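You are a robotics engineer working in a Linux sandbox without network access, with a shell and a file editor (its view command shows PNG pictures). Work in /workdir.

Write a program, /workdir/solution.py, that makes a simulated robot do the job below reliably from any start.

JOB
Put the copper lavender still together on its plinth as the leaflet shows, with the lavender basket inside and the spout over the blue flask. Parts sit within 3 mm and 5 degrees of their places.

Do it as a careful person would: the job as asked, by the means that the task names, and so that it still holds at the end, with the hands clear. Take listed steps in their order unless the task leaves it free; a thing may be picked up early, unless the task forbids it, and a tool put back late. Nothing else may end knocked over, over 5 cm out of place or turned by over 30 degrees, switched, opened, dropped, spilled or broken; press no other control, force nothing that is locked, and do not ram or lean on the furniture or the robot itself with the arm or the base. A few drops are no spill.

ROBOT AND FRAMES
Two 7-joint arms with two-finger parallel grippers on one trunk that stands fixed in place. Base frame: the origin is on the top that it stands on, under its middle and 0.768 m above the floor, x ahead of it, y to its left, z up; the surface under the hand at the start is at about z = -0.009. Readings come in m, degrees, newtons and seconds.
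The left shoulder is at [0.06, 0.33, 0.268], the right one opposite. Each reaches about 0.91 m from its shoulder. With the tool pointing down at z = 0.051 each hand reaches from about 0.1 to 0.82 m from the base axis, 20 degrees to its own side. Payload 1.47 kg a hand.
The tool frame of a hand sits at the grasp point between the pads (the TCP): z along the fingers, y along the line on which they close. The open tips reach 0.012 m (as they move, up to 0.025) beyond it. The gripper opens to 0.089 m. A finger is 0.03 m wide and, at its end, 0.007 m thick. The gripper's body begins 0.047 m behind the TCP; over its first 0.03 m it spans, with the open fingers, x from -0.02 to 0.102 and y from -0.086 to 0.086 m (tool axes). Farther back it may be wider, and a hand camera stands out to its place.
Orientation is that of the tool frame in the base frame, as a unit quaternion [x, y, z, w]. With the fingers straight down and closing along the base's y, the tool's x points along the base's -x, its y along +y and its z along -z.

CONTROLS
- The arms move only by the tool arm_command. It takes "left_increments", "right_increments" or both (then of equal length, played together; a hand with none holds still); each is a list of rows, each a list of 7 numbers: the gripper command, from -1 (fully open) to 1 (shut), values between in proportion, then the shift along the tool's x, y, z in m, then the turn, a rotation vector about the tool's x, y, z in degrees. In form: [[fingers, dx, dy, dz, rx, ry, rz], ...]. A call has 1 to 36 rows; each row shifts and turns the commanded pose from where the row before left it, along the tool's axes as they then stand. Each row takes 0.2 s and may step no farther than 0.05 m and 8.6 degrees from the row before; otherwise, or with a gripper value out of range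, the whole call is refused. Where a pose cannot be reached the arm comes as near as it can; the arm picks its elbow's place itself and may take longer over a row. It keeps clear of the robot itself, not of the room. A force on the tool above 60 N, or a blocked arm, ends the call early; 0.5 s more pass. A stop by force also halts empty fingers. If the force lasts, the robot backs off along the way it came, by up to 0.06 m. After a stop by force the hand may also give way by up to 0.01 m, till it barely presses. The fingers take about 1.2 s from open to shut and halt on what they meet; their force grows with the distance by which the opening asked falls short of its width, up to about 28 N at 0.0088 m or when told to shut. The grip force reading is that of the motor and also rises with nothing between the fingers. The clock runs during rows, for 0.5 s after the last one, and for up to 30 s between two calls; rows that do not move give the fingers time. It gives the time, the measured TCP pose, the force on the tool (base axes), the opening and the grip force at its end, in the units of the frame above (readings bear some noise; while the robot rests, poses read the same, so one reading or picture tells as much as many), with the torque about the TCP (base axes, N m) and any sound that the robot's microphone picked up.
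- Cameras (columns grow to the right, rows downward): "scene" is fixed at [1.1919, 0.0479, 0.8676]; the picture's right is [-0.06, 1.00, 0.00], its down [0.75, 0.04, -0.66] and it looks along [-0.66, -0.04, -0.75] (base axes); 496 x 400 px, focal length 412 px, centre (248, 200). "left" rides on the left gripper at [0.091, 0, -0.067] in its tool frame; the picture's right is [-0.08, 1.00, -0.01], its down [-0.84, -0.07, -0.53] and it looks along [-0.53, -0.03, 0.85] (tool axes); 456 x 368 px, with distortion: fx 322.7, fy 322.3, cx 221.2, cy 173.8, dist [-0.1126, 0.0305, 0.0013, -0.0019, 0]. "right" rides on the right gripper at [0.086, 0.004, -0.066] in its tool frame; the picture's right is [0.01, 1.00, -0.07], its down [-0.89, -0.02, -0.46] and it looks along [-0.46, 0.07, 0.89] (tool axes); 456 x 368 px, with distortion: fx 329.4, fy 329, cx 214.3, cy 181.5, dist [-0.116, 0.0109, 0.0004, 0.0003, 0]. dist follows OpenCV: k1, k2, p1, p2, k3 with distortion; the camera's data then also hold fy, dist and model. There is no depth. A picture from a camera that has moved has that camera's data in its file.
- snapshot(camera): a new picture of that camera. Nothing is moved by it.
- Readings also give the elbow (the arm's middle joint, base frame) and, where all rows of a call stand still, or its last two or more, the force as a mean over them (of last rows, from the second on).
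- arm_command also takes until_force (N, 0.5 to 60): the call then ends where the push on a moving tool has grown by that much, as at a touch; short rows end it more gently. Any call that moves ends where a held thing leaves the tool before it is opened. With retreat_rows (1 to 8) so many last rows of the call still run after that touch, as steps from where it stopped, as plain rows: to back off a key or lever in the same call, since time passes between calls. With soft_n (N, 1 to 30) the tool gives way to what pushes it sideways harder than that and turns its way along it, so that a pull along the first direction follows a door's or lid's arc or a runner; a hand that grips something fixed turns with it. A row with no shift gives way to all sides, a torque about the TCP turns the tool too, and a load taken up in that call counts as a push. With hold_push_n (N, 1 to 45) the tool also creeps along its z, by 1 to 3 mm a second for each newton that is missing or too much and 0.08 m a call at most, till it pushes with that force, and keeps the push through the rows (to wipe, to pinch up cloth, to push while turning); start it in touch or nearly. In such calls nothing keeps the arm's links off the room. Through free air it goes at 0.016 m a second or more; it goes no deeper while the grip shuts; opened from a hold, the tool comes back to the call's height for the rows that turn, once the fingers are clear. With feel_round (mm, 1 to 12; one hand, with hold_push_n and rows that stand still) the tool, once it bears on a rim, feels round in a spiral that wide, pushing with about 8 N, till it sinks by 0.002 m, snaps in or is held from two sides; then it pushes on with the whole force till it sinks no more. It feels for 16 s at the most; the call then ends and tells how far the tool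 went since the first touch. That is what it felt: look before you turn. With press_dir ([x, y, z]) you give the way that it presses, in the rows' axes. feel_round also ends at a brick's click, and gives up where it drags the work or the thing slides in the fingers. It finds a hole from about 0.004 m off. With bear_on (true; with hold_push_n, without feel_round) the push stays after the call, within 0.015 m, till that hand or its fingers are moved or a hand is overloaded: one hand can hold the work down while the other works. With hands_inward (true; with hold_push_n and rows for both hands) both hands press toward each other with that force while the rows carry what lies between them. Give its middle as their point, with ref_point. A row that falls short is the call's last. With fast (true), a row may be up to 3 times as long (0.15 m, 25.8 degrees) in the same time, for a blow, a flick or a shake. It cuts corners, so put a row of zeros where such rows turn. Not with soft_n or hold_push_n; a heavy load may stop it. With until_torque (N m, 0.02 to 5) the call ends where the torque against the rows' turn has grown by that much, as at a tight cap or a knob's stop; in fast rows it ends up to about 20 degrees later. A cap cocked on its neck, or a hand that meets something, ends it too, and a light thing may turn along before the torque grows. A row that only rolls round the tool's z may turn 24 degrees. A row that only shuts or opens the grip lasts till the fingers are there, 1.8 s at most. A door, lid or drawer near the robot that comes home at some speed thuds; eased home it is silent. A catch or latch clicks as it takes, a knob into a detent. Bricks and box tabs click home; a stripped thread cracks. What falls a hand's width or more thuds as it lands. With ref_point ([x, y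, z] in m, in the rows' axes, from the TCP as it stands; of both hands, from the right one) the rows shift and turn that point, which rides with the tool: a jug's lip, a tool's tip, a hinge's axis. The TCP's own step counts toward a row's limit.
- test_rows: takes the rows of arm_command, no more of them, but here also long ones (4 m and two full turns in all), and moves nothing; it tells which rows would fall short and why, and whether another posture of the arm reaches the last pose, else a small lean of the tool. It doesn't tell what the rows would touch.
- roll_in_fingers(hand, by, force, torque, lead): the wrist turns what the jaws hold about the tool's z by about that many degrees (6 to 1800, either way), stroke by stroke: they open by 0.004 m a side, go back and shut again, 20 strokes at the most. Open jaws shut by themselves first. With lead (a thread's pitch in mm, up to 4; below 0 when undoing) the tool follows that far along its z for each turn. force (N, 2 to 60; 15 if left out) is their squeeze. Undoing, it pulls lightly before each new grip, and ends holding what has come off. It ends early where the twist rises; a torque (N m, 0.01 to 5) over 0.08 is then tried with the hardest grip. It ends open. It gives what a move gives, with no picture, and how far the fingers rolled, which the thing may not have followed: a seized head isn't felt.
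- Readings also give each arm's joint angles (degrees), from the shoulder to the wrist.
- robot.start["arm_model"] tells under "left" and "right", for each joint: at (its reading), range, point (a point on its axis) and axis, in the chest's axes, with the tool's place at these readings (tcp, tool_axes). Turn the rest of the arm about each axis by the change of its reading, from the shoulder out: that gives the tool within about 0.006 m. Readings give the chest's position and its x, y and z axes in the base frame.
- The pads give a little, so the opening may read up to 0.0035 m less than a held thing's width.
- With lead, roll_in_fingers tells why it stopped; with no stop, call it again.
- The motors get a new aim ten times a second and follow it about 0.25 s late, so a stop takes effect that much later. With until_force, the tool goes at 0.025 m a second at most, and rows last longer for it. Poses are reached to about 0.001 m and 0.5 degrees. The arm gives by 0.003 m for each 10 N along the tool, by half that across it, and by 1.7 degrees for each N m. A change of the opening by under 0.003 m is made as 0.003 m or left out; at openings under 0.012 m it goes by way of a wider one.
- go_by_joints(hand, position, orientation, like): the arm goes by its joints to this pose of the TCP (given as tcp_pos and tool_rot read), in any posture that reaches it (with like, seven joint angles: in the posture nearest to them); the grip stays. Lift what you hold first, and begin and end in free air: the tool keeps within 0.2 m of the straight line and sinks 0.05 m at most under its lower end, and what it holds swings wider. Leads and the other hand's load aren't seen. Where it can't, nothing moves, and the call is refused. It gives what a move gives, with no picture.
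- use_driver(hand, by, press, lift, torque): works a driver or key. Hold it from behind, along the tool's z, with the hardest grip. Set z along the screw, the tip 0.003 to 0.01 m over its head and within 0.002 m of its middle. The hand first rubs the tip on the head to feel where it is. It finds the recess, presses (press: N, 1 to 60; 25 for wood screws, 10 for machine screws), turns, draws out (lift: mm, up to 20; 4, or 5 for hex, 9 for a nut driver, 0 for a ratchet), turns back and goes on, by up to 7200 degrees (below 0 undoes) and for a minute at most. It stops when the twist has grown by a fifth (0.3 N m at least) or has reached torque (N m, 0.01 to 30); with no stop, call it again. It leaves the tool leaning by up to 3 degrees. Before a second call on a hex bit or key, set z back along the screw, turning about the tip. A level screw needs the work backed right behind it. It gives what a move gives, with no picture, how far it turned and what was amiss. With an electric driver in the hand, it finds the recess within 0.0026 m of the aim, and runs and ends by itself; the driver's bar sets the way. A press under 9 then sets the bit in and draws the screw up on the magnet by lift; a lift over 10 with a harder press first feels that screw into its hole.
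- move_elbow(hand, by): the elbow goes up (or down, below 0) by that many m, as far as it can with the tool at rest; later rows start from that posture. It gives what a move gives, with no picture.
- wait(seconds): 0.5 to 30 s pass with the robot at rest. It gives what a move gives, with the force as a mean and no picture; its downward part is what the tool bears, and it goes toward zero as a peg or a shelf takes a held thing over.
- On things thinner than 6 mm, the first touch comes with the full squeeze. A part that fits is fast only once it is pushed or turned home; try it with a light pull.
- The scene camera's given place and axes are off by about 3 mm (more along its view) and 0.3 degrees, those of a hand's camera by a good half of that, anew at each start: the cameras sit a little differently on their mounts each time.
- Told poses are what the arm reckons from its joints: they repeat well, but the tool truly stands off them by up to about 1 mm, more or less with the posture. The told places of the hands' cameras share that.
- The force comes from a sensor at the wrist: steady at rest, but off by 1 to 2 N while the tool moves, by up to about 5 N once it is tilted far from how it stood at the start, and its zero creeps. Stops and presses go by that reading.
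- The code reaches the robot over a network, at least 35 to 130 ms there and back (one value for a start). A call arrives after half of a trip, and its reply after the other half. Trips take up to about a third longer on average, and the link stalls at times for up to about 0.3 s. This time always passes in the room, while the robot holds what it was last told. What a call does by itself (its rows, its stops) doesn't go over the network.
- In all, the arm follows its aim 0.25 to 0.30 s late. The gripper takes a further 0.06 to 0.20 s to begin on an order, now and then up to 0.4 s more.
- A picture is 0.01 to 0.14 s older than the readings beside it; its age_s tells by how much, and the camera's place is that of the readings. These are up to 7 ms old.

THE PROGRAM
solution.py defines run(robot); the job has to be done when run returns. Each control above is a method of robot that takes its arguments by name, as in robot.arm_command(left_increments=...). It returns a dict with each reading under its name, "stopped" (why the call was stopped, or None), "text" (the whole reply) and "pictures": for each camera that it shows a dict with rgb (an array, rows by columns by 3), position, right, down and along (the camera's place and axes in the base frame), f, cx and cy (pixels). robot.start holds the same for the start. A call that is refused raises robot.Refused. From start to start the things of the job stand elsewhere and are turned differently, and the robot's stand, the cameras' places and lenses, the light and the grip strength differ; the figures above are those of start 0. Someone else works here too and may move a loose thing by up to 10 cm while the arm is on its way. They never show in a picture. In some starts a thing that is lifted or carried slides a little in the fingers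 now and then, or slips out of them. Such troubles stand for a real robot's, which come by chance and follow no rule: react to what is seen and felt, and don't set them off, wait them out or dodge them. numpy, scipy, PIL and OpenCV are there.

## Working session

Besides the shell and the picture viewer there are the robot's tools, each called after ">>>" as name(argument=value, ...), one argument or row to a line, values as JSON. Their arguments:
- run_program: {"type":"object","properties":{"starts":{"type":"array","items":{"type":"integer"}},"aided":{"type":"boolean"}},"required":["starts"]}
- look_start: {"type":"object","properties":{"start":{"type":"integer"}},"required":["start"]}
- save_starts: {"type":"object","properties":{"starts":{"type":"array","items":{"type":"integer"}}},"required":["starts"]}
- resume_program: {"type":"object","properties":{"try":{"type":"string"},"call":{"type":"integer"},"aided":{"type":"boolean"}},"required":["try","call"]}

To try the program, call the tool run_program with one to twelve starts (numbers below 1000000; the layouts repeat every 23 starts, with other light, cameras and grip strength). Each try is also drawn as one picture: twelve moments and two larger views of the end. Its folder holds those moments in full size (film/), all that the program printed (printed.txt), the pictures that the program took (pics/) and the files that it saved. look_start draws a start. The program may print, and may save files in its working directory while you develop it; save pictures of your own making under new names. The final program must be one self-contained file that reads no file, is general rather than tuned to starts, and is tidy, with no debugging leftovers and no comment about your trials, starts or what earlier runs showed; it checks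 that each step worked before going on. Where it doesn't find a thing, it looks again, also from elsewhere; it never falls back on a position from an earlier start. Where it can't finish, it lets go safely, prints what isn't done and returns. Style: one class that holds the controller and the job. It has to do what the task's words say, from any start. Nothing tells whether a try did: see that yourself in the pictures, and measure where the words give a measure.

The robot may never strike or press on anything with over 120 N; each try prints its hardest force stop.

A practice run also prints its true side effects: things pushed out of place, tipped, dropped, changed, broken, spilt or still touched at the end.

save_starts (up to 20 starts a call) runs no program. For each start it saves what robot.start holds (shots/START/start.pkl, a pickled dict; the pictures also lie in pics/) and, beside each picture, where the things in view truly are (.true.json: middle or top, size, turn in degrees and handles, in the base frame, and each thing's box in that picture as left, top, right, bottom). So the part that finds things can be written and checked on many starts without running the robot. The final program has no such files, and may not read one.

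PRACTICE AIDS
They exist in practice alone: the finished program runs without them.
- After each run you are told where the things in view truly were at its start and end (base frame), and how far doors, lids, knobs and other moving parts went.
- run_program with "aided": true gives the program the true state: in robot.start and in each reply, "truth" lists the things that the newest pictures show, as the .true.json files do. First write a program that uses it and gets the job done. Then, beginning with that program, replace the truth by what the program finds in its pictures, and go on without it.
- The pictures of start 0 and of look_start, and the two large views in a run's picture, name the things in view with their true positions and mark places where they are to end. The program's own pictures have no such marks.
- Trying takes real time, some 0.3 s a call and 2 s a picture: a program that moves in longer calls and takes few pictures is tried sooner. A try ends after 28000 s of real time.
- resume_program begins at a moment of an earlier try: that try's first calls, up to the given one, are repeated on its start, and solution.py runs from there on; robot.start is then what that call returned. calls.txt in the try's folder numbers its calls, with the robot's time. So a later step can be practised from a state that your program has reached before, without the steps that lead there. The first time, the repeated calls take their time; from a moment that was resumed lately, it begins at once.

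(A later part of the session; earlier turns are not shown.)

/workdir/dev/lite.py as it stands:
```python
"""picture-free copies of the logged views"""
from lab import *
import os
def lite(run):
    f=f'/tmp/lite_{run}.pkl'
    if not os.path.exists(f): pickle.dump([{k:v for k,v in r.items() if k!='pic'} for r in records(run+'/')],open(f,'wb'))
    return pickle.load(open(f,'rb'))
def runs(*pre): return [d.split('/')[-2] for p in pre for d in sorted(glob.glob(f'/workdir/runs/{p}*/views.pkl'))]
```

```bash
cd /workdir && python3 dev/build.py && cd dev && OMP_NUM_THREADS=1 timeout 500 python3 dry.py layouts 0 2 2>&1 | tail -30; cd .. ; python3 -m pyflakes solution.py 2>&1 | head; python3 dev/build.py hooks; cat dev/hooks.py | head -120
```

```text
2105 lines
Traceback (most recent call last):
  File "/workdir/dev/dry.py", line 88, in <module>
    if n in b.poses: b.do(n)
                     ~~~~^^^
  File "/workdir/dev/dry.py", line 55, in do
    try: b.advance(n)
         ~~~~~~~~~^^^
  File "<string>", line 2049, in advance
  File "<string>", line 2068, in move_on
  File "/workdir/dev/dry.py", line 39, in put
    if H.name=='pipe' and len(b.side_views((0,2)))<2: b.notes.append('NOSIDE')
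                              ~~~~~~~~~~~~^^^^^^^
  File "<string>", line 2000, in side_views
  File "<string>", line 2004, in anchored
  File "<string>", line 1353, in fit
  File "<string>", line 1351, in place_cameras
AttributeError: 'types.SimpleNamespace' object has no attribute 'told'
python3.13: No module named pyflakes
2189 lines


# ---- development hooks
import pickle as _pk, time as _tm, traceback as _tb
np.set_printoptions(precision=1,suppress=True,linewidth=170)
_NAMES={'spirit burner':'burner','iron fire ring':'fire ring','copper boiler':'boiler','copper column':'column','lavender basket':'basket','onion dome':'dome','blue essence flask':'flask','cooling pot':'cooling pot','cooling coil':'coil','swan neck pipe':'pipe','still plinth':'station','leaflet':'leaflet'}
def _log(*a):
    with open('log.txt','a') as f: print(*a,file=f)
_T={}; _TAG=['']
def _tpose(n):
    t=_T[n]; P=frame(t['centre'])@turn('z',t['yaw'])
    if n=='leaflet': return P@frame([0,-t['size'][1]/2,-t['size'][2]/2])@turn('x',-LEAFLET_LEAN)
    return P@frame([-(t['size'][0]-t['size'][1])/2 if n=='cooling pot' else 0,0,-t['size'][2]/2])
def _upd(r):
    for t in r.get('truth') or []:
        if t['name'] in _NAMES: _T[_NAMES[t['name']]]=t
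def _err(self,n,P):
    if n not in _T: return ''
    t=_T[n]; c=moved(P@self.size_of(n),[22.27 if n=='cooling pot' else 0,0,HEIGHT[n]/2])
    return f"err {(c-t['centre'])*1000} tilt {tilt_of(P):.1f}/{t['tilt']}"+(f" dyaw {(yaw_of(P)-t['yaw']+180)%360-180:.1f}" if n=='station' or n in KEYED else '')
def _snapshot(self,camera):
    r=self.robot.snapshot(camera=camera); _upd(r); p=r['pictures'][camera]
    rec=dict(tag=_TAG[-1],camera=camera,pic=dict(p,rgb=cv2.imencode('.png',p['rgb'],[cv2.IMWRITE_PNG_COMPRESSION,1])[1]),truth=dict(_T),reading={k:v for k,v in self.reading.items() if k not in('pictures','truth','text')},
      poses=dict(self.poses),scale=self.scale.copy(),fix={k:v.copy() for k,v in self.mount_fix.items()},held=self.held and dict(vars(self.held)),placed=list(self.placed),
      more={k:_pk.loads(_pk.dumps(getattr(self,k))) for k in('casts','last_seen','seated','moves','shunned','shaken')})
    with open('views.pkl','ab') as f: _pk.dump(rec,f)
    self._n=getattr(self,'_n',-1)+1
    return self.make_view(camera,p)
StillBuilder.snapshot=_snapshot
def _wrap(name,after=None):
    if not hasattr(StillBuilder,name): return
    f=getattr(StillBuilder,name)
    def g(self,*a,**k):
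        _TAG.append(name+':'+(a[0] if a and isinstance(a[0],str) else self.held.name if self.held else '')); t0=_tm.process_time()
        try: r=f(self,*a,**k)
        finally: tag=_TAG.pop()
        s=after and after(self,r,*a)
        if s is not None: _log(f"[{self.reading['time']:.0f}s v{getattr(self,'_n',0)} cpu{_tm.process_time()-t0:.1f}] {tag} {s}")
        return r
    setattr(StillBuilder,name,g)
def _off(self,n):
    if n not in self.poses: return ' LOST'
    d=inverse(self.place_of(n))@self.poses[n]
    return _err(self,n,self.poses[n])+(f" off {d[:3,3]*1000} tilt {tilt_of(d):.1f} yaw {yaw_of(d):.1f} misfit {self.misfit(n):.2f}" if np.linalg.norm(d[:3,3])<0.03 else f" at {np.int32(self.poses[n][:3,3]*1000)} tilt {tilt_of(self.poses[n]):.1f}")
_Q=[]
_wrap('match',lambda s,r,*a:_Q.append(r.quality))
def _q():
    s=f" q {max(_Q,default=0):.2f}/{len(_Q)}"; _Q.clear(); return s
_wrap('inspect',lambda s,r,n,*a:_off(s,n)+_q())
_wrap('seek',lambda s,r,n,*a:_off(s,n)+_q())
_wrap('check_still',lambda s,r:f"{s.placed} {np.round(np.array(_Q)*100)}"+_q())
_wrap('see_held',lambda s,r,*a:_err(s,s.held.name,s.tool(s.held.hand)@s.held.grip)+f" grip {s.held.grip[:3,3]*1000} {Rotation.from_matrix(FINGERS_DOWN[:3,:3]@s.held.grip[:3,:3]).as_euler('zyx',degrees=True)} w {s.opening(s.held.hand)*1000:.1f}"+f" q {np.round(np.array(_Q)*100)}"+_q()[:0])
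_wrap('survey',lambda s,r:_err(s,'station',s.poses['station'])+f" scale {s.scale*100} missing {[n for n in SEARCH_ORDER if n not in s.poses]}"+_q()[:0])
_wrap('choose_grasp',lambda s,r,n,g,*a:f"goals {len(g)} cost {r.cost:.1f}"+(f" {r.hand} lean {180-tilt_of(r.grasp.tool):.0f} w {r.grasp.width*1000:.1f} grip {inverse(r.grasp.tool)[:3,3]*1000}" if r.cost<1e9 else ''))
_wrap('lower',lambda s,r,*a:f"{r*1000:.1f}" if r>0.0015 else None)
def _elb(s,h):
    a=s.arms[h]; return np.linalg.norm(forward(a,solve(a,[s.tool(h)])[0])[1][0,3]-s.reading[h+'_elbow'])
_wrap('right_arm',lambda s,r,h,g:f"still {_elb(s,h):.2f} {s.joints(h)}" if _elb(s,h)>0.08 else None)
_wrap('swing_over',lambda s,r,h,t:f"{s.tool(h)[:3,3]*1000}" if s.poses else None)
_wrap('send',lambda s,r,h,*a:f"{s.reading['stopped']} "+' '.join(l[-90:] for l in s.reading['text'].split('\n') if 'out of reach' in l)+f" {s.joints(h)}" if r and not(_TAG[-1].startswith('lower') and s.reading['stopped']) else None)
_wrap('route',lambda s,r,h,t:None if len(r) else f"NONE {s.tool(h)[:3,3]*1000} {t[:3,3]*1000}")
_wrap('notice_moves',lambda s,r,v:f"{v.camera} lost {list(set(PARTS)-set(s.poses))} shaken {s.shaken}" if r or (s.shaken and 'check_still:' not in _TAG) else None)
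for _n in('put','pick','sweep','side_views','recover'): _wrap(_n)
_wrap('work',lambda s,r:f"placed {len(s.placed)}")
_mi=Mishap.__init__
def _mishap(self,*a): _mi(self,*a); _log('   MISHAP',_TAG,*a)
Mishap.__init__=_mishap
class _Robot:
    def __init__(s,r): s._r=r; s._n=0
    def __getattr__(s,k):
        f=getattr(s._r,k)
        if k in('start','Refused'): return f
        def g(**a):
            s._n+=1
            try: r=f(**a)
            except s._r.Refused as e:
                open('replies.txt','a').write(f"{s._n} {k} REFUSED {e}\n"); _log('   REFUSED',s._n,k,_TAG[2:],str(e)[:150]); raise
            if k!='snapshot':
                n=[len(v) for q,v in a.items() if q.endswith('increments')]
                open('replies.txt','a').write(f"{s._n} {k} {n} {_TAG[2:]} {[q for q in a]} stopped={r['stopped']} {r['text']!r}\n")
            return r
        return g
_init=StillBuilder.__init__
StillBuilder.__init__=lambda s,r:_init(s,_Robot(r))
```

```bash
cd /workdir/dev && sed -n 1,60p dry.py
```

```text
"""planning-only dry runs: python3 dry.py layouts|lying|shuffle from to"""
from lab import *
class Dry(StillBuilder):
    def setup(b,s):
        T={NAMES[k]:t for k,t in truth(s).items() if k in NAMES}
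        b.reading=dict(b.reading); b.reading['stopped']=None; b.notes=[]; b.rows=0
        for h in HANDS: b.mounts[h]=inverse(b.tool(h))@b.make_view(h,b.reading['pictures'][h]).told
        b.poses={n:tpose(t) for n,t in T.items()}
        b.scale=np.array([T['station']['size'][0]/.316,T['station']['size'][2]/.0896])
        for n in PARTS:
            if n in b.poses and n!='pipe': b.poses[n][:3,3]=b.ground(b.in_station([b.poses[n][:3,3]]))[0]
        b.poses['pipe']=b.on_station(PIPE_REST)
        for h in HANDS: b.jump(h,parking(h))
        return b
    def jump(b,h,t):
        b.reading[h+'_tcp_pos']=t[:3,3].copy(); b.reading[h+'_tool_rot']=Rotation.from_matrix(t[:3,:3]).as_quat()
        b.reading[h+'_joint angles']=solve(b.arms[h],[t])[0][0]
    def travel(b,h,t):
        r=b.route(h,t); b.rows+=len(r)
        if not len(r): b.notes.append(f'NOROUTE:{h}{np.int32(b.tool(h)[:3,3]*1000)}>{np.int32(t[:3,3]*1000)}')
        b.jump(h,t); b.rest(h)
    def rest(b,h): b.reading[h+'_gripper_width']=b.held.width if b.held and b.held.hand==h else (1-b.fingers[h])*FULL_OPENING/2
    def go_by_joints(b,*a): pass
    def snapshot(b,h): return SimpleNamespace(pose=b.tool(h)@b.mounts[h])
    def match(b,n,v,p,*a,**k): return SimpleNamespace(pose=p)
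    def spun(b,n,v,p): return p,9
    def inspect(b,n):
        V=b.close_views(n); d=[np.linalg.norm(v.pose[:3,3]-b.middle(n,b.poses[n])) for v in V]
        if min(d)>0.26: b.notes.append(f'FAR:{n}{np.round(d,2)}')
        p=b.poses[n]
        if n not in KEYED: b.poses[n]=p@turn("z", np.degrees(np.arctan2(p[2, 1], p[2, 0])))
        return True
    def pick(b,n,h,g):
        b.park(other_hand(h)); b.set_fingers(h,g.wide); p=b.poses[n]; b.travel(h,backed(p@g.tool,APPROACH)); b.set_fingers(h,0)
        b.held=SimpleNamespace(name=n,hand=h,width=g.width,grip=inverse(g.tool)); b.rest(h); b.jump(h,p@g.tool); w=b.way_out(h); b.jump(h,w[-1]); b.notes+=["back:"+n]*(len(w)>1)
    def put(b,goal,sink):
        H=b.held; h=H.hand; b.travel(h,lifted(goal,sink+HOVER)@inverse(H.grip))
        b.poses[H.name]=b.tool(h)@H.grip
        if H.name=='pipe' and len(b.side_views((0,2)))<2: b.notes.append('NOSIDE')
        b.poses[H.name]=goal; b.held=None; b.set_fingers(h,H.width+RELEASE); b.rest(h); b.jump(h,backed(goal@inverse(H.grip),.05))
        if b.misfit(H.name)>1: b.notes.append(f'aside:{H.name}/{tilt_of(goal):.0f}')
        if 1<tilt_of(goal)<20: b.poses[H.name]=b.resting(H.name,turn('z',yaw_of(goal)),b.ground(b.in_station([b.middle(H.name,goal)])))[0]
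    def hand_over(b,m,g):
        H=b.held; t=other_hand(H.hand); b.travel(H.hand,m@inverse(H.grip)); b.travel(t,backed(m@g.tool,.16)); b.jump(t,m@g.tool); b.set_fingers(t,0)
        b.held=SimpleNamespace(name='pipe',hand=t,width=g.width,grip=inverse(g.tool)); b.rest(t)
        b.notes.append(f'handover:{H.hand} gap {cKDTree(moved(b.tool(t),hand_skin(50))).query(moved(b.tool(H.hand),hand_skin(10)))[0].min():.3f}')
        b.jump(H.hand,backed(b.tool(H.hand),.18)); b.park(H.hand)
    def plan_move(b,n):
        p=super().plan_move(n)
        if p.cost>9: b.notes.append(f'{n}:{p.cost:.0f}')
        return p
    def do(b,n):
        for k in range(7):
            if n in b.placed: return True
            try: b.advance(n)
            except Mishap as m: b.notes.append('MISHAP '+str(m)); break
        b.notes.append('FAIL:'+n); b.poses[n]=b.place_of(n); b.placed.append(n)
def dry(s): return Dry(SimpleNamespace(start=start(s))).setup(s)
def drop(b,n,rng,tilt,spread=0.05):
    """puts a part somewhere between its start and its place"""
```

>>> run_program(
  starts=[44,90,71,106,70,55,73,80,58,86,41,45],
  aided=true,
)

```text
start 44: the program ran to its end; ended at 806 s after 445 calls; force stops 0; side effects: none; picture: runs/020_start44/film.png
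truly, at the start (base frame, m): spirit burner middle [0.562, 0.098, 0.021], turned -151.0 degrees; iron fire ring middle [0.229, -0.051, 0.03], turned -121.0 degrees; copper boiler middle [0.662, 0.438, 0.042], turned -32.0 degrees; copper column middle [0.276, -0.24, 0.036], turned -3.0 degrees; lavender basket middle [0.709, 0.268, 0.036], turned 94.0 degrees; onion dome middle [0.343, -0.156, 0.042], turned -152.0 degrees; blue essence flask middle [0.513, 0.038, 0.028], turned 60.0 degrees; cooling pot middle [0.09, -0.167, 0.039], turned -125.0 degrees; cooling coil middle [0.596, 0.322, 0.06], turned -71.0 degrees; swan neck pipe middle [0.493, 0.079, 0.057], turned 51.0 degrees; leaflet middle [0.325, 0.534, 0.126], turned 60.0 degrees; still plinth middle [0.359, 0.15, 0.048], turned 51.0 degrees; still parts board middle [0.396, 0.121, 0.031], turned 51.0 degrees
truly, at the end (base frame, m): iron fire ring middle [0.304, 0.082, 0.047], turned -71.0 degrees; copper boiler middle [0.304, 0.082, 0.1], turned 5.0 degrees; copper column middle [0.304, 0.082, 0.158], turned -69.0 degrees; onion dome middle [0.304, 0.081, 0.215], turned -88.0 degrees; blue essence flask middle [0.432, 0.24, 0.044], turned 142.0 degrees; cooling pot middle [0.399, 0.199, 0.121], turned 51.0 degrees; cooling coil middle [0.387, 0.182, 0.146], turned 51.0 degrees; swan neck pipe middle [0.346, 0.132, 0.237], turned 51.0 degrees; leaflet middle [0.325, 0.534, 0.126], turned 60.0 degrees; pestle middle [0.126, 0.617, 0.073], turned -123.0 degrees

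start 90: the program ran to its end; ended at 792 s after 437 calls; force stops 0; side effects: none; picture: runs/020_start90/film.png
truly, at the start (base frame, m): spirit burner middle [0.562, 0.098, 0.021], turned -151.0 degrees; iron fire ring middle [0.229, -0.051, 0.03], turned -121.0 degrees; copper boiler middle [0.662, 0.438, 0.042], turned -32.0 degrees; copper column middle [0.276, -0.24, 0.036], turned -3.0 degrees; lavender basket middle [0.709, 0.268, 0.036], turned 94.0 degrees; onion dome middle [0.343, -0.156, 0.042], turned -152.0 degrees; blue essence flask middle [0.513, 0.038, 0.028], turned 60.0 degrees; cooling pot middle [0.09, -0.167, 0.039], turned -125.0 degrees; cooling coil middle [0.596, 0.322, 0.06], turned -71.0 degrees; swan neck pipe middle [0.493, 0.079, 0.057], turned 51.0 degrees; leaflet middle [0.325, 0.534, 0.126], turned 60.0 degrees; still plinth middle [0.359, 0.15, 0.048], turned 51.0 degrees; still parts board middle [0.396, 0.121, 0.031], turned 51.0 degrees; pestle middle [0.126, 0.617, 0.073], turned -123.0 degrees
truly, at the end (base frame, m): iron fire ring middle [0.304, 0.082, 0.047], turned -87.0 degrees; copper boiler middle [0.305, 0.081, 0.1], turned 1.0 degrees; copper column middle [0.304, 0.081, 0.158], turned -65.0 degrees; onion dome middle [0.304, 0.081, 0.215], turned -90.0 degrees; blue essence flask middle [0.432, 0.241, 0.044], turned -40.0 degrees; cooling pot middle [0.399, 0.198, 0.121], turned 51.0 degrees; cooling coil middle [0.385, 0.182, 0.146], turned 51.0 degrees; swan neck pipe middle [0.345, 0.132, 0.237], turned 51.0 degrees; leaflet middle [0.325, 0.534, 0.126], turned 60.0 degrees; pestle middle [0.126, 0.617, 0.073], turned -123.0 degrees

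start 71: the program ran to its end; ended at 771 s after 431 calls; force stops 0; side effects: none; picture: runs/020_start71/film.png
truly, at the start (base frame, m): spirit burner middle [0.597, -0.016, 0.021], turned -11.0 degrees; iron fire ring middle [0.189, -0.066, 0.029], turned 129.0 degrees; copper boiler middle [0.601, 0.324, 0.041], turned 35.0 degrees; copper column middle [0.298, -0.322, 0.035], turned 175.0 degrees; lavender basket middle [0.773, 0.184, 0.036], turned 51.0 degrees; onion dome middle [0.308, -0.201, 0.041], turned -97.0 degrees; blue essence flask middle [0.41, -0.077, 0.027], turned -165.0 degrees; cooling pot middle [0.127, -0.195, 0.039], turned -7.0 degrees; cooling coil middle [0.689, 0.229, 0.06], turned -80.0 degrees; swan neck pipe middle [0.544, -0.003, 0.057], turned 49.0 degrees; still plinth middle [0.408, 0.076, 0.047], turned 49.0 degrees; leaflet middle [0.344, 0.472, 0.125], turned 51.0 degrees; still parts board middle [0.445, 0.044, 0.031], turned 49.0 degrees; olive jar lid middle [0.75, 0.504, 0.12], turned to -0.0 degrees (shut 0.0, open 115.0); olive jar middle [0.75, 0.504, 0.053], turned 98.0 degrees
truly, at the end (base frame, m): iron fire ring middle [0.349, 0.005, 0.046], turned -168.0 degrees; copper boiler middle [0.348, 0.006, 0.1], turned -20.0 degrees; copper column middle [0.348, 0.006, 0.157], turned 112.0 degrees; onion dome middle [0.348, 0.006, 0.215], turned -87.0 degrees; blue essence flask middle [0.488, 0.167, 0.044], turned -128.0 degrees; cooling pot middle [0.45, 0.126, 0.121], turned 50.0 degrees; cooling coil middle [0.436, 0.109, 0.146], turned 50.0 degrees; swan neck pipe middle [0.392, 0.058, 0.236], turned 50.0 degrees; leaflet middle [0.35, 0.515, 0.125], turned 44.0 degrees
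truly, parts that move: olive jar lid turns from 0 (shut) to 115 (open) degrees: -0 at the start, -0 to -0 on the way, -0 at the end; olive jar clasp turns from 0 (shut) to 85 (open) degrees: 0 at the start, 0 to 0 on the way, 0 at the end
Trying again: the fingers did not close on the flask as they should.
Trying again: no way was found to take hold of the flask.

start 106: the program ran to its end; ended at 1100 s after 572 calls; force stops 0; side effects: still leaflet is still touched; picture: runs/020_start106/film.png
truly, at the start (base frame, m): spirit burner middle [0.713, 0.187, 0.017], turned -10.0 degrees; iron fire ring middle [0.483, -0.404, 0.032], turned -84.0 degrees; copper boiler middle [0.514, 0.188, 0.044], turned -141.0 degrees; copper column middle [0.667, -0.563, 0.038], turned -165.0 degrees; lavender basket middle [0.685, 0.103, 0.038], turned -44.0 degrees; onion dome middle [0.585, -0.407, 0.044], turned 104.0 degrees; blue essence flask middle [0.69, -0.034, 0.03], turned 124.0 degrees; cooling pot middle [0.497, -0.561, 0.041], turned 179.0 degrees; cooling coil middle [0.397, 0.165, 0.063], turned 27.0 degrees; swan neck pipe middle [0.651, -0.124, 0.06], turned 93.0 degrees; tomato jar clasp middle [0.23, -0.244, 0.117], turned to 0.0 degrees (shut 0.0, open 85.0); tomato jar lid middle [0.253, -0.293, 0.121], turned to -0.0 degrees (shut 0.0, open 115.0); leaflet middle [0.216, 0.067, 0.127], turned 96.0 degrees; still plinth middle [0.503, -0.159, 0.05], turned 93.0 degrees; tomato jar middle [0.253, -0.294, 0.054], turned -155.0 degrees; still parts board middle [0.55, -0.157, 0.033], turned 93.0 degrees
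truly, at the end (base frame, m): iron fire ring middle [0.508, -0.247, 0.049], turned -29.0 degrees; copper boiler middle [0.508, -0.246, 0.104], turned -155.0 degrees; copper column middle [0.508, -0.246, 0.162], turned -177.0 degrees; onion dome middle [0.507, -0.247, 0.221], turned 128.0 degrees; blue essence flask middle [0.498, -0.042, 0.047], turned 151.0 degrees; cooling pot middle [0.499, -0.096, 0.125], turned 93.0 degrees; cooling coil middle [0.5, -0.117, 0.15], turned 94.0 degrees; swan neck pipe middle [0.503, -0.182, 0.242], turned 93.0 degrees; rice packet middle [0.231, -0.554, 0.094], turned 34.0 degrees; tomato jar lid middle [0.253, -0.293, 0.121], turned to -0.0 degrees (shut 0.0, open 115.0); pepper mill middle [0.472, -0.7, 0.091], turned -77.0 degrees; tomato jar clasp middle [0.23, -0.244, 0.117], turned to 0.0 degrees (shut 0.0, open 85.0); tomato jar middle [0.253, -0.294, 0.054], turned -155.0 degrees
truly, parts that move: tomato jar clasp turns from 0 (shut) to 85 (open) degrees: 0 at the start, 0 to 0 on the way, 0 at the end; tomato jar lid turns from 0 (shut) to 115 (open) degrees: -0 at the start, -0 to -0 on the way, -0 at the end
Trying again: the fingers did not close on the dome as they should.
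Trying again: the dome slipped out of the fingers.

start 70: the program ran to its end; ended at 786 s after 438 calls; force stops 0; side effects: none; picture: runs/020_start70/film.png
truly, at the start (base frame, m): spirit burner middle [0.725, 0.103, 0.022], turned 90.0 degrees; iron fire ring middle [0.241, -0.082, 0.031], turned -166.0 degrees; copper boiler middle [0.658, 0.418, 0.043], turned -32.0 degrees; copper column middle [0.222, -0.318, 0.037], turned 101.0 degrees; lavender basket middle [0.764, 0.241, 0.037], turned -76.0 degrees; onion dome middle [0.385, -0.319, 0.043], turned 31.0 degrees; blue essence flask middle [0.483, -0.165, 0.029], turned 71.0 degrees; cooling pot middle [0.294, -0.218, 0.04], turned 39.0 degrees; cooling coil middle [0.549, 0.244, 0.061], turned 113.0 degrees; swan neck pipe middle [0.565, -0.023, 0.059], turned 50.0 degrees; leaflet middle [0.42, 0.482, 0.127], turned 40.0 degrees; still plinth middle [0.425, 0.055, 0.049], turned 50.0 degrees; still parts board middle [0.463, 0.024, 0.032], turned 50.0 degrees
truly, at the end (base frame, m): iron fire ring middle [0.365, -0.016, 0.048], turned -77.0 degrees; copper boiler middle [0.366, -0.017, 0.102], turned -81.0 degrees; copper column middle [0.365, -0.017, 0.159], turned -172.0 degrees; onion dome middle [0.365, -0.016, 0.217], turned 59.0 degrees; blue essence flask middle [0.504, 0.151, 0.045], turned 86.0 degrees; cooling pot middle [0.467, 0.107, 0.123], turned 50.0 degrees; cooling coil middle [0.453, 0.091, 0.148], turned 50.0 degrees; swan neck pipe middle [0.408, 0.038, 0.238], turned 50.0 degrees; leaflet middle [0.42, 0.482, 0.127], turned 40.0 degrees; pestle middle [0.229, -0.538, 0.074], turned 107.0 degrees; rusk packet middle [0.376, 0.761, 0.086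], turned 36.0 degrees

start 55: the program ran to its end; ended at 899 s after 467 calls; force stops 0; side effects: none; picture: runs/020_start55/film.png
truly, at the start (base frame, m): spirit burner middle [0.53, 0.063, 0.025], turned -50.0 degrees; iron fire ring middle [0.143, -0.073, 0.035], turned 100.0 degrees; copper boiler middle [0.668, 0.309, 0.047], turned -98.0 degrees; copper column middle [0.141, -0.26, 0.04], turned 168.0 degrees; lavender basket middle [0.679, 0.205, 0.041], turned -79.0 degrees; onion dome middle [0.231, -0.248, 0.047], turned -9.0 degrees; blue essence flask middle [0.563, -0.02, 0.032], turned -24.0 degrees; cooling pot middle [0.067, -0.177, 0.044], turned 156.0 degrees; cooling coil middle [0.773, 0.199, 0.066], turned 111.0 degrees; swan neck pipe middle [0.509, -0.017, 0.063], turned 41.0 degrees; leaflet middle [0.432, 0.501, 0.129], turned 54.0 degrees; still plinth middle [0.382, 0.082, 0.053], turned 41.0 degrees; still parts board middle [0.415, 0.045, 0.036], turned 41.0 degrees
truly, at the end (base frame, m): iron fire ring middle [0.313, 0.019, 0.052], turned 68.0 degrees; copper boiler middle [0.312, 0.019, 0.108], turned -146.0 degrees; copper column middle [0.313, 0.02, 0.168], turned 91.0 degrees; onion dome middle [0.312, 0.02, 0.227], turned -60.0 degrees; blue essence flask middle [0.474, 0.163, 0.05], turned -120.0 degrees; cooling pot middle [0.432, 0.125, 0.13], turned 41.0 degrees; cooling coil middle [0.416, 0.111, 0.155], turned 41.0 degrees; swan neck pipe middle [0.364, 0.066, 0.249], turned 41.0 degrees; leaflet middle [0.432, 0.501, 0.129], turned 54.0 degrees; pestle middle [0.205, 0.579, 0.076], turned 36.0 degrees
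truly, parts that move: brown carton left bottom flap turns from 90 (shut) to 0 (open) degrees: 0 at the start, 0 to 0 on the way, 0 at the end; brown carton back wall turns from 90 (shut) to 0 (open) degrees: 178 at the start, 178 to 178 on the way, 178 at the end; brown carton front bottom flap turns from 90 (shut) to 0 (open) degrees: 0 at the start, 0 to 0 on the way, 0 at the end; brown carton back bottom flap turns from 90 (shut) to 0 (open) degrees: 0 at the start, 0 to 0 on the way, 0 at the end

start 73: the program ran to its end; ended at 800 s after 442 calls; force stops 0; side effects: none; picture: runs/020_start73/film.png
truly, at the start (base frame, m): spirit burner middle [0.674, 0.035, 0.025], turned 101.0 degrees; iron fire ring middle [0.291, -0.123, 0.034], turned 91.0 degrees; copper boiler middle [0.825, 0.292, 0.041], turned -48.0 degrees; copper column middle [0.246, -0.335, 0.04], turned -94.0 degrees; lavender basket middle [0.684, 0.285, 0.04], turned 48.0 degrees; onion dome middle [0.366, -0.237, 0.046], turned -94.0 degrees; blue essence flask middle [0.334, -0.349, 0.032], turned 81.0 degrees; cooling pot middle [0.121, -0.203, 0.043], turned -155.0 degrees; cooling coil middle [0.605, 0.228, 0.064], turned -66.0 degrees; swan neck pipe middle [0.583, -0.082, 0.061], turned 42.0 degrees; still parts board middle [0.492, -0.024, 0.036], turned 42.0 degrees; leaflet middle [0.421, 0.404, 0.13], turned 32.0 degrees; still plinth middle [0.46, 0.011, 0.052], turned 42.0 degrees
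truly, at the end (base frame, m): iron fire ring middle [0.393, -0.05, 0.051], turned 154.0 degrees; copper boiler middle [0.393, -0.049, 0.104], turned 11.0 degrees; copper column middle [0.393, -0.049, 0.162], turned -149.0 degrees; onion dome middle [0.393, -0.049, 0.219], turned -80.0 degrees; blue essence flask middle [0.547, 0.091, 0.049], turned -134.0 degrees; cooling pot middle [0.507, 0.054, 0.125], turned 43.0 degrees; cooling coil middle [0.492, 0.04, 0.15], turned 43.0 degrees; swan neck pipe middle [0.442, -0.004, 0.24], turned 43.0 degrees; leaflet middle [0.421, 0.404, 0.13], turned 32.0 degrees
truly, parts that move: brown carton back bottom flap turns from 90 (shut) to 0 (open) degrees: 0 at the start, 0 to 0 on the way, 0 at the end
Trying again: the fire ring does not look to be where it was.

start 80: the program ran to its end; ended at 954 s after 502 calls; force stops 0; side effects: none; picture: runs/020_start80/film.png
truly, at the start (base frame, m): spirit burner middle [0.614, 0.005, 0.026], turned 159.0 degrees; iron fire ring middle [0.404, -0.393, 0.035], turned -78.0 degrees; copper boiler middle [0.409, 0.159, 0.047], turned 19.0 degrees; copper column middle [0.494, -0.517, 0.04], turned 158.0 degrees; lavender basket middle [0.633, 0.233, 0.041], turned 18.0 degrees; onion dome middle [0.549, -0.417, 0.047], turned -93.0 degrees; blue essence flask middle [0.703, -0.259, 0.015], turned -94.0 degrees; cooling pot middle [0.386, -0.484, 0.044], turned 1.0 degrees; cooling coil middle [0.58, 0.125, 0.065], turned -10.0 degrees; swan neck pipe middle [0.598, -0.123, 0.063], turned 86.0 degrees; still plinth middle [0.448, -0.141, 0.053], turned 86.0 degrees; leaflet middle [0.235, 0.168, 0.13], turned 86.0 degrees; still parts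 board middle [0.494, -0.144, 0.036], turned 86.0 degrees
truly, at the end (base frame, m): iron fire ring middle [0.443, -0.23, 0.052], turned -47.0 degrees; copper boiler middle [0.443, -0.23, 0.106], turned -21.0 degrees; copper column middle [0.442, -0.23, 0.164], turned -168.0 degrees; onion dome middle [0.443, -0.23, 0.222], turned -66.0 degrees; blue essence flask middle [0.456, -0.025, 0.049], turned 64.0 degrees; cooling pot middle [0.452, -0.079, 0.127], turned 85.0 degrees; cooling coil middle [0.451, -0.099, 0.152], turned 83.0 degrees; swan neck pipe middle [0.446, -0.165, 0.243], turned 87.0 degrees; rusk packet middle [0.217, -0.658, 0.09], turned 118.0 degrees
truly, parts that move: brown carton back bottom flap turns from 90 (shut) to 0 (open) degrees: 0 at the start, 0 to 0 on the way, 0 at the end; brown carton front bottom flap turns from 90 (shut) to 0 (open) degrees: 0 at the start, 0 to 0 on the way, 0 at the end; brown carton right bottom flap turns from 90 (shut) to 0 (open) degrees: -0 at the start, -0 to -0 on the way, -0 at the end
Trying again: the cooling pot slipped out of the fingers.
Trying again: the coil slipped out of the fingers.

start 58: the program ran to its end; ended at 769 s after 423 calls; force stops 0; side effects: none; picture: runs/020_start58/film.png
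truly, at the start (base frame, m): spirit burner middle [0.651, 0.189, 0.022], turned 142.0 degrees; iron fire ring middle [0.418, -0.263, 0.031], turned -51.0 degrees; copper boiler middle [0.398, 0.309, 0.043], turned -130.0 degrees; copper column middle [0.693, -0.294, 0.037], turned 2.0 degrees; lavender basket middle [0.678, 0.348, 0.037], turned -101.0 degrees; onion dome middle [0.665, -0.396, 0.043], turned -11.0 degrees; blue essence flask middle [0.689, -0.205, 0.029], turned 70.0 degrees; cooling pot middle [0.522, -0.441, 0.04], turned -20.0 degrees; cooling coil middle [0.463, 0.215, 0.061], turned -56.0 degrees; swan neck pipe middle [0.644, 0.004, 0.058], turned 92.0 degrees; leaflet middle [0.239, 0.242, 0.127], turned 91.0 degrees; still plinth middle [0.492, -0.031, 0.049], turned 92.0 degrees; still parts board middle [0.54, -0.029, 0.032], turned 92.0 degrees
truly, at the end (base frame, m): iron fire ring middle [0.496, -0.121, 0.048], turned -59.0 degrees; copper boiler middle [0.497, -0.121, 0.101], turned -177.0 degrees; copper column middle [0.497, -0.121, 0.158], turned -25.0 degrees; onion dome middle [0.496, -0.121, 0.215], turned 61.0 degrees; blue essence flask middle [0.487, 0.088, 0.045], turned 81.0 degrees; cooling pot middle [0.49, 0.033, 0.122], turned 92.0 degrees; cooling coil middle [0.491, 0.012, 0.147], turned 93.0 degrees; swan neck pipe middle [0.494, -0.055, 0.237], turned 92.0 degrees; leaflet middle [0.239, 0.242, 0.127], turned 91.0 degrees
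truly, parts that move: brown carton back bottom flap turns from 90 (shut) to 0 (open) degrees: 0 at the start, 0 to 0 on the way, 0 at the end
Trying again: the fingers did not close on the fire ring as they should.

start 86: the program ran to its end; ended at 809 s after 441 calls; force stops 0; side effects: none; picture: runs/020_start86/film.png
truly, at the start (base frame, m): spirit burner middle [0.671, 0.035, 0.019], turned 126.0 degrees; iron fire ring middle [0.514, -0.399, 0.028], turned 38.0 degrees; copper boiler middle [0.446, 0.309, 0.034], turned 116.0 degrees; copper column middle [0.687, -0.52, 0.034], turned -101.0 degrees; lavender basket middle [0.621, 0.247, 0.034], turned 19.0 degrees; onion dome middle [0.664, -0.348, 0.04], turned -37.0 degrees; blue essence flask middle [0.705, -0.082, 0.026], turned -145.0 degrees; cooling pot middle [0.566, -0.509, 0.037], turned 28.0 degrees; cooling coil middle [0.401, 0.183, 0.059], turned -45.0 degrees; swan neck pipe middle [0.668, -0.098, 0.056], turned 95.0 degrees; leaflet middle [0.249, 0.071, 0.123], turned 95.0 degrees; milk pitcher middle [0.293, -0.359, 0.061], turned -67.0 degrees; still plinth middle [0.523, -0.139, 0.046], turned 95.0 degrees
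truly, at the end (base frame, m): iron fire ring middle [0.532, -0.226, 0.045], turned 107.0 degrees; copper boiler middle [0.532, -0.226, 0.099], turned 128.0 degrees; copper column middle [0.532, -0.226, 0.157], turned -72.0 degrees; onion dome middle [0.532, -0.226, 0.215], turned -48.0 degrees; blue essence flask middle [0.512, -0.024, 0.043], turned -52.0 degrees; cooling pot middle [0.518, -0.077, 0.12], turned 96.0 degrees; cooling coil middle [0.519, -0.098, 0.145], turned 95.0 degrees; swan neck pipe middle [0.526, -0.162, 0.236], turned 96.0 degrees; milk pitcher middle [0.293, -0.359, 0.061], turned -67.0 degrees
Trying again: the dome slipped out of the fingers.

start 41: the program ran to its end; ended at 737 s after 421 calls; force stops 0; side effects: none; picture: runs/020_start41/film.png
truly, at the start (base frame, m): spirit burner middle [0.604, -0.027, 0.025], turned 71.0 degrees; iron fire ring middle [0.318, -0.529, 0.031], turned -172.0 degrees; copper boiler middle [0.451, 0.198, 0.045], turned 20.0 degrees; copper column middle [0.628, -0.571, 0.039], turned 66.0 degrees; lavender basket middle [0.666, 0.064, 0.04], turned 11.0 degrees; onion dome middle [0.587, -0.467, 0.045], turned -175.0 degrees; blue essence flask middle [0.633, -0.395, 0.031], turned 91.0 degrees; cooling pot middle [0.44, -0.594, 0.043], turned 144.0 degrees; cooling coil middle [0.456, 0.052, 0.064], turned 30.0 degrees; swan neck pipe middle [0.621, -0.184, 0.061], turned 86.0 degrees; still plinth middle [0.467, -0.202, 0.051], turned 86.0 degrees; still parts board middle [0.515, -0.205, 0.035], turned 86.0 degrees; leaflet middle [0.196, 0.049, 0.13], turned 85.0 degrees
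truly, at the end (base frame, m): iron fire ring middle [0.462, -0.292, 0.05], turned -16.0 degrees; copper boiler middle [0.462, -0.292, 0.103], turned -2.0 degrees; copper column middle [0.462, -0.292, 0.16], turned 134.0 degrees; onion dome middle [0.462, -0.293, 0.217], turned -149.0 degrees; blue essence flask middle [0.476, -0.084, 0.048], turned -142.0 degrees; cooling pot middle [0.471, -0.139, 0.124], turned 86.0 degrees; cooling coil middle [0.47, -0.161, 0.148], turned 84.0 degrees; swan neck pipe middle [0.466, -0.227, 0.238], turned 86.0 degrees; olive jar clasp middle [0.108, -0.492, 0.12], turned to 0.0 degrees (shut 0.0, open 85.0); olive jar lid middle [0.093, -0.544, 0.124], turned to -0.0 degrees (shut 0.0, open 115.0); pepper mill middle [0.15, -0.692, 0.094], turned 55.0 degrees; olive jar middle [0.093, -0.544, 0.057], turned 164.0 degrees
truly, parts that move: olive jar clasp turns from 0 (shut) to 85 (open) degrees: 0 at the start, 0 to 0 on the way, 0 at the end; olive jar lid turns from 0 (shut) to 115 (open) degrees: -0 at the start, -0 to -0 on the way, -0 at the end

start 45: the program ran to its end; ended at 708 s after 400 calls; force stops 0; side effects: none; picture: runs/020_start45/film.png
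truly, at the start (base frame, m): spirit burner middle [0.712, -0.04, 0.021], turned 171.0 degrees; iron fire ring middle [0.338, -0.401, 0.034], turned 135.0 degrees; copper boiler middle [0.467, 0.304, 0.041], turned 20.0 degrees; copper column middle [0.575, -0.574, 0.039], turned 40.0 degrees; lavender basket middle [0.63, 0.058, 0.04], turned 175.0 degrees; onion dome middle [0.624, -0.406, 0.045], turned 95.0 degrees; blue essence flask middle [0.703, -0.249, 0.02], turned 168.0 degrees; cooling pot middle [0.412, -0.552, 0.043], turned 35.0 degrees; cooling coil middle [0.603, 0.247, 0.064], turned 133.0 degrees; swan neck pipe middle [0.627, -0.159, 0.061], turned 84.0 degrees; leaflet middle [0.228, 0.157, 0.129], turned 82.0 degrees; still plinth middle [0.467, -0.171, 0.052], turned 84.0 degrees; still parts board middle [0.516, -0.176, 0.035], turned 84.0 degrees
truly, at the end (base frame, m): iron fire ring middle [0.457, -0.264, 0.051], turned 115.0 degrees; copper boiler middle [0.458, -0.264, 0.105], turned -68.0 degrees; copper column middle [0.458, -0.264, 0.163], turned 69.0 degrees; onion dome middle [0.457, -0.264, 0.221], turned 161.0 degrees; blue essence flask middle [0.481, -0.047, 0.048], turned -104.0 degrees; cooling pot middle [0.473, -0.104, 0.126], turned 84.0 degrees; cooling coil middle [0.47, -0.125, 0.151], turned 85.0 degrees; swan neck pipe middle [0.463, -0.195, 0.242], turned 84.0 degrees; rice jar middle [0.17, -0.651, 0.088], turned -78.0 degrees
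```

```bash
cd /workdir/dev; for s in 71 106; do echo == $s; python3 dig.py 020_start$s; done; python3 shifts.py 020 | tail -30
```

```text
== 71
== 020_start71
[172s v21] lower:left 8.6
[264s v37] lower:left 8.2
[310s v45] lower:left 9.0
[402s v61] lower:left 8.2
 MISHAP ['pick:flask'] the fingers did not close on the flask as they should
[456s v69] choose_grasp:flask goals 24 cost inf
[456s v69] choose_grasp:flask goals 96 cost inf
 MISHAP ['work:'] no way was found to take hold of the flask
[575s v84] lower:right 9.3
[602s v87] right_arm:right still 0.08 [-1.1 -30.5 -23.1 110.4 -11.5 98. 12.2]
[666s v97] inspect:coil err [0.2 -0.7 -0.5] tilt 0.0/0 dyaw -0.6 off [-0.3 0. -0.3] tilt 0.1 yaw 0.0 misfit 0.13 q 0.41/2
[733s v106] lower:right 8.5
[762s v112] check_still: ['burner', 'fire ring', 'boiler', 'column', 'basket', 'dome', 'flask', 'cooling pot', 'coil', 'pipe'] [71. 58. 59. 43.] q 0.71/4
... 1 more
[771s v112] work: placed 10
== 106
== 020_start106
[184s v21] lower:left 9.2
[243s v29] lower:right 9.0
[335s v45] see_held:column err [-2.7 -0.6 0.2] tilt 1.5/2 grip [-5.8 -0.8 52.9] [-75. -3.8 -0.4] w 54.4 q [43. 36. 27. 30. 33. 42. 12. 12. 37.]
[342s v46] see_held:column err [-1.9 -0.8 -4.5] tilt 5.2/3 grip [-2. -0.9 58.] [-74.9 2.1 -0.5] w 54.4 q [40. 25. 32. 31. 46. 28. 12. 11.]
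[345s v47] see_held:column err [-2.2 -0.1 -4.6] tilt 0.4/2 grip [-2. -1.1 58.1] [-74.9 2.1 -0.4] w 54.4 q [50. 33. 25. 28. 26. 33. 11. 6.]
[364s v49] see_held:column err [-1.8 -0.1 -4.3] tilt 0.3/2 grip [-1.7 -0.8 57.8] [-74.9 2.1 -0.1] w 54.4 q [43. 28. 23. 29. 23. 29. 11. 7.]
[381s v51] inspect:column err [0. 0.7 0.3] tilt 0.0/0 off [1.1 -2. 0.5] tilt 0.1 yaw -176.3 misfit 0.77 q 0.44/1
[399s v55] see_held:column err [-3.1 -1.4 0.3] tilt 2.9/1 grip [-5.4 0.1 53.] [90. -4. 0.6] w 52.7 q [39. 34. 30. 25. 29. 30. 14. 11. 38.]
[405s v56] see_held:column err [-2.8 -1.9 0.9] tilt 0.6/4 grip [-5.6 0.9 52.8] [90. -4. 0.6] w 52.7 q [47. 25. 28. 26. 48. 46. 11. 12. 41.]
[423s v58] see_held:column err [-1.6 -1.7 2.8] tilt 1.0/4 grip [-4.8 0.9 50.8] [90. -4.5 0.9] w 52.7 q [43. 25. 30. 26. 44. 43. 11. 12.]
[431s v58] lower:right 11.2
 MISHAP ['pick:dome'] the fingers did not close on the dome as they should
 MISHAP ['put:dome', 'send:right'] the dome slipped out of the fingers
... 12 more
[1100s v151] work: placed 10
placed ('basket', 'left') 10 [ 0.2  -0.06] [0.58 0.47]
placed ('basket', 'right') 2 [ 1.08 -1.15] [0.42 0.68]
placed ('boiler', 'left') 9 [0.67 0.01] [0.62 0.99]
placed ('boiler', 'right') 3 [-0.16 -0.31] [0.54 0.61]
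placed ('burner', 'left') 7 [ 0.11 -0.86] [0.62 0.54]
placed ('burner', 'right') 5 [ 0.4  -0.03] [0.15 0.45]
placed ('coil', 'left') 11 [0.01 0.06] [0.9  0.72]
placed ('coil', 'right') 1 [-0.56 -0.67] [0. 0.]
placed ('column', 'left') 5 [0.92 0.21] [0.57 0.56]
placed ('column', 'right') 7 [ 0.76 -0.65] [0.57 0.75]
placed ('cooling pot', 'left') 4 [ 0.54 -0.56] [0.45 0.48]
placed ('cooling pot', 'right') 8 [ 0.24 -0.13] [0.55 0.52]
placed ('dome', 'left') 5 [0.64 0.5 ] [0.59 0.44]
placed ('dome', 'right') 7 [ 0.37 -0.4 ] [0.5  0.47]
placed ('fire ring', 'left') 4 [ 0.67 -0.49] [0.4  0.52]
placed ('fire ring', 'right') 8 [ 0.17 -0.14] [0.76 0.63]
placed ('flask', 'left') 2 [-0.36  0.14] [0.38 0.57]
placed ('flask', 'right') 10 [-0.31 -0.28] [0.57 0.5 ]
placed ('pipe', 'left') 1 [-0.64 -0.97] [0. 0.]
placed ('pipe', 'right') 11 [0.24 0.42] [0.7  0.69]
final burner [ 0.23 -0.52] [0.5  0.65] [1.   1.18 1.31 1.96]
final fire ring [ 0.5  -0.35] [0.47 0.63] [1.07 1.08 1.15 1.47]
final boiler [ 0.57 -0.52] [0.65 0.8 ] [1.61 1.81 1.83 2.01]
final column [ 0.57 -0.3 ] [0.69 0.81] [1.47 1.81 1.83 2.01]
final basket [ 0.14 -0.06] [0.67 0.36] [0.8  0.81 1.   1.62]
final dome [ 0.35 -0.08] [0.59 0.48] [0.85 1.03 1.07 1.81]
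final flask [-0.32 -0.21] [0.54 0.54] [1.02 1.05 1.16 1.45]
final cooling pot [0.17 0.11] [0.53 0.68] [1.   1.   1.32 1.45]
final coil [-0.04  0.14] [0.77 0.77] [1.21 1.26 1.81 1.82]
final pipe [0.17 0.3 ] [0.71 0.77] [1.16 1.58 1.59 1.69]
```

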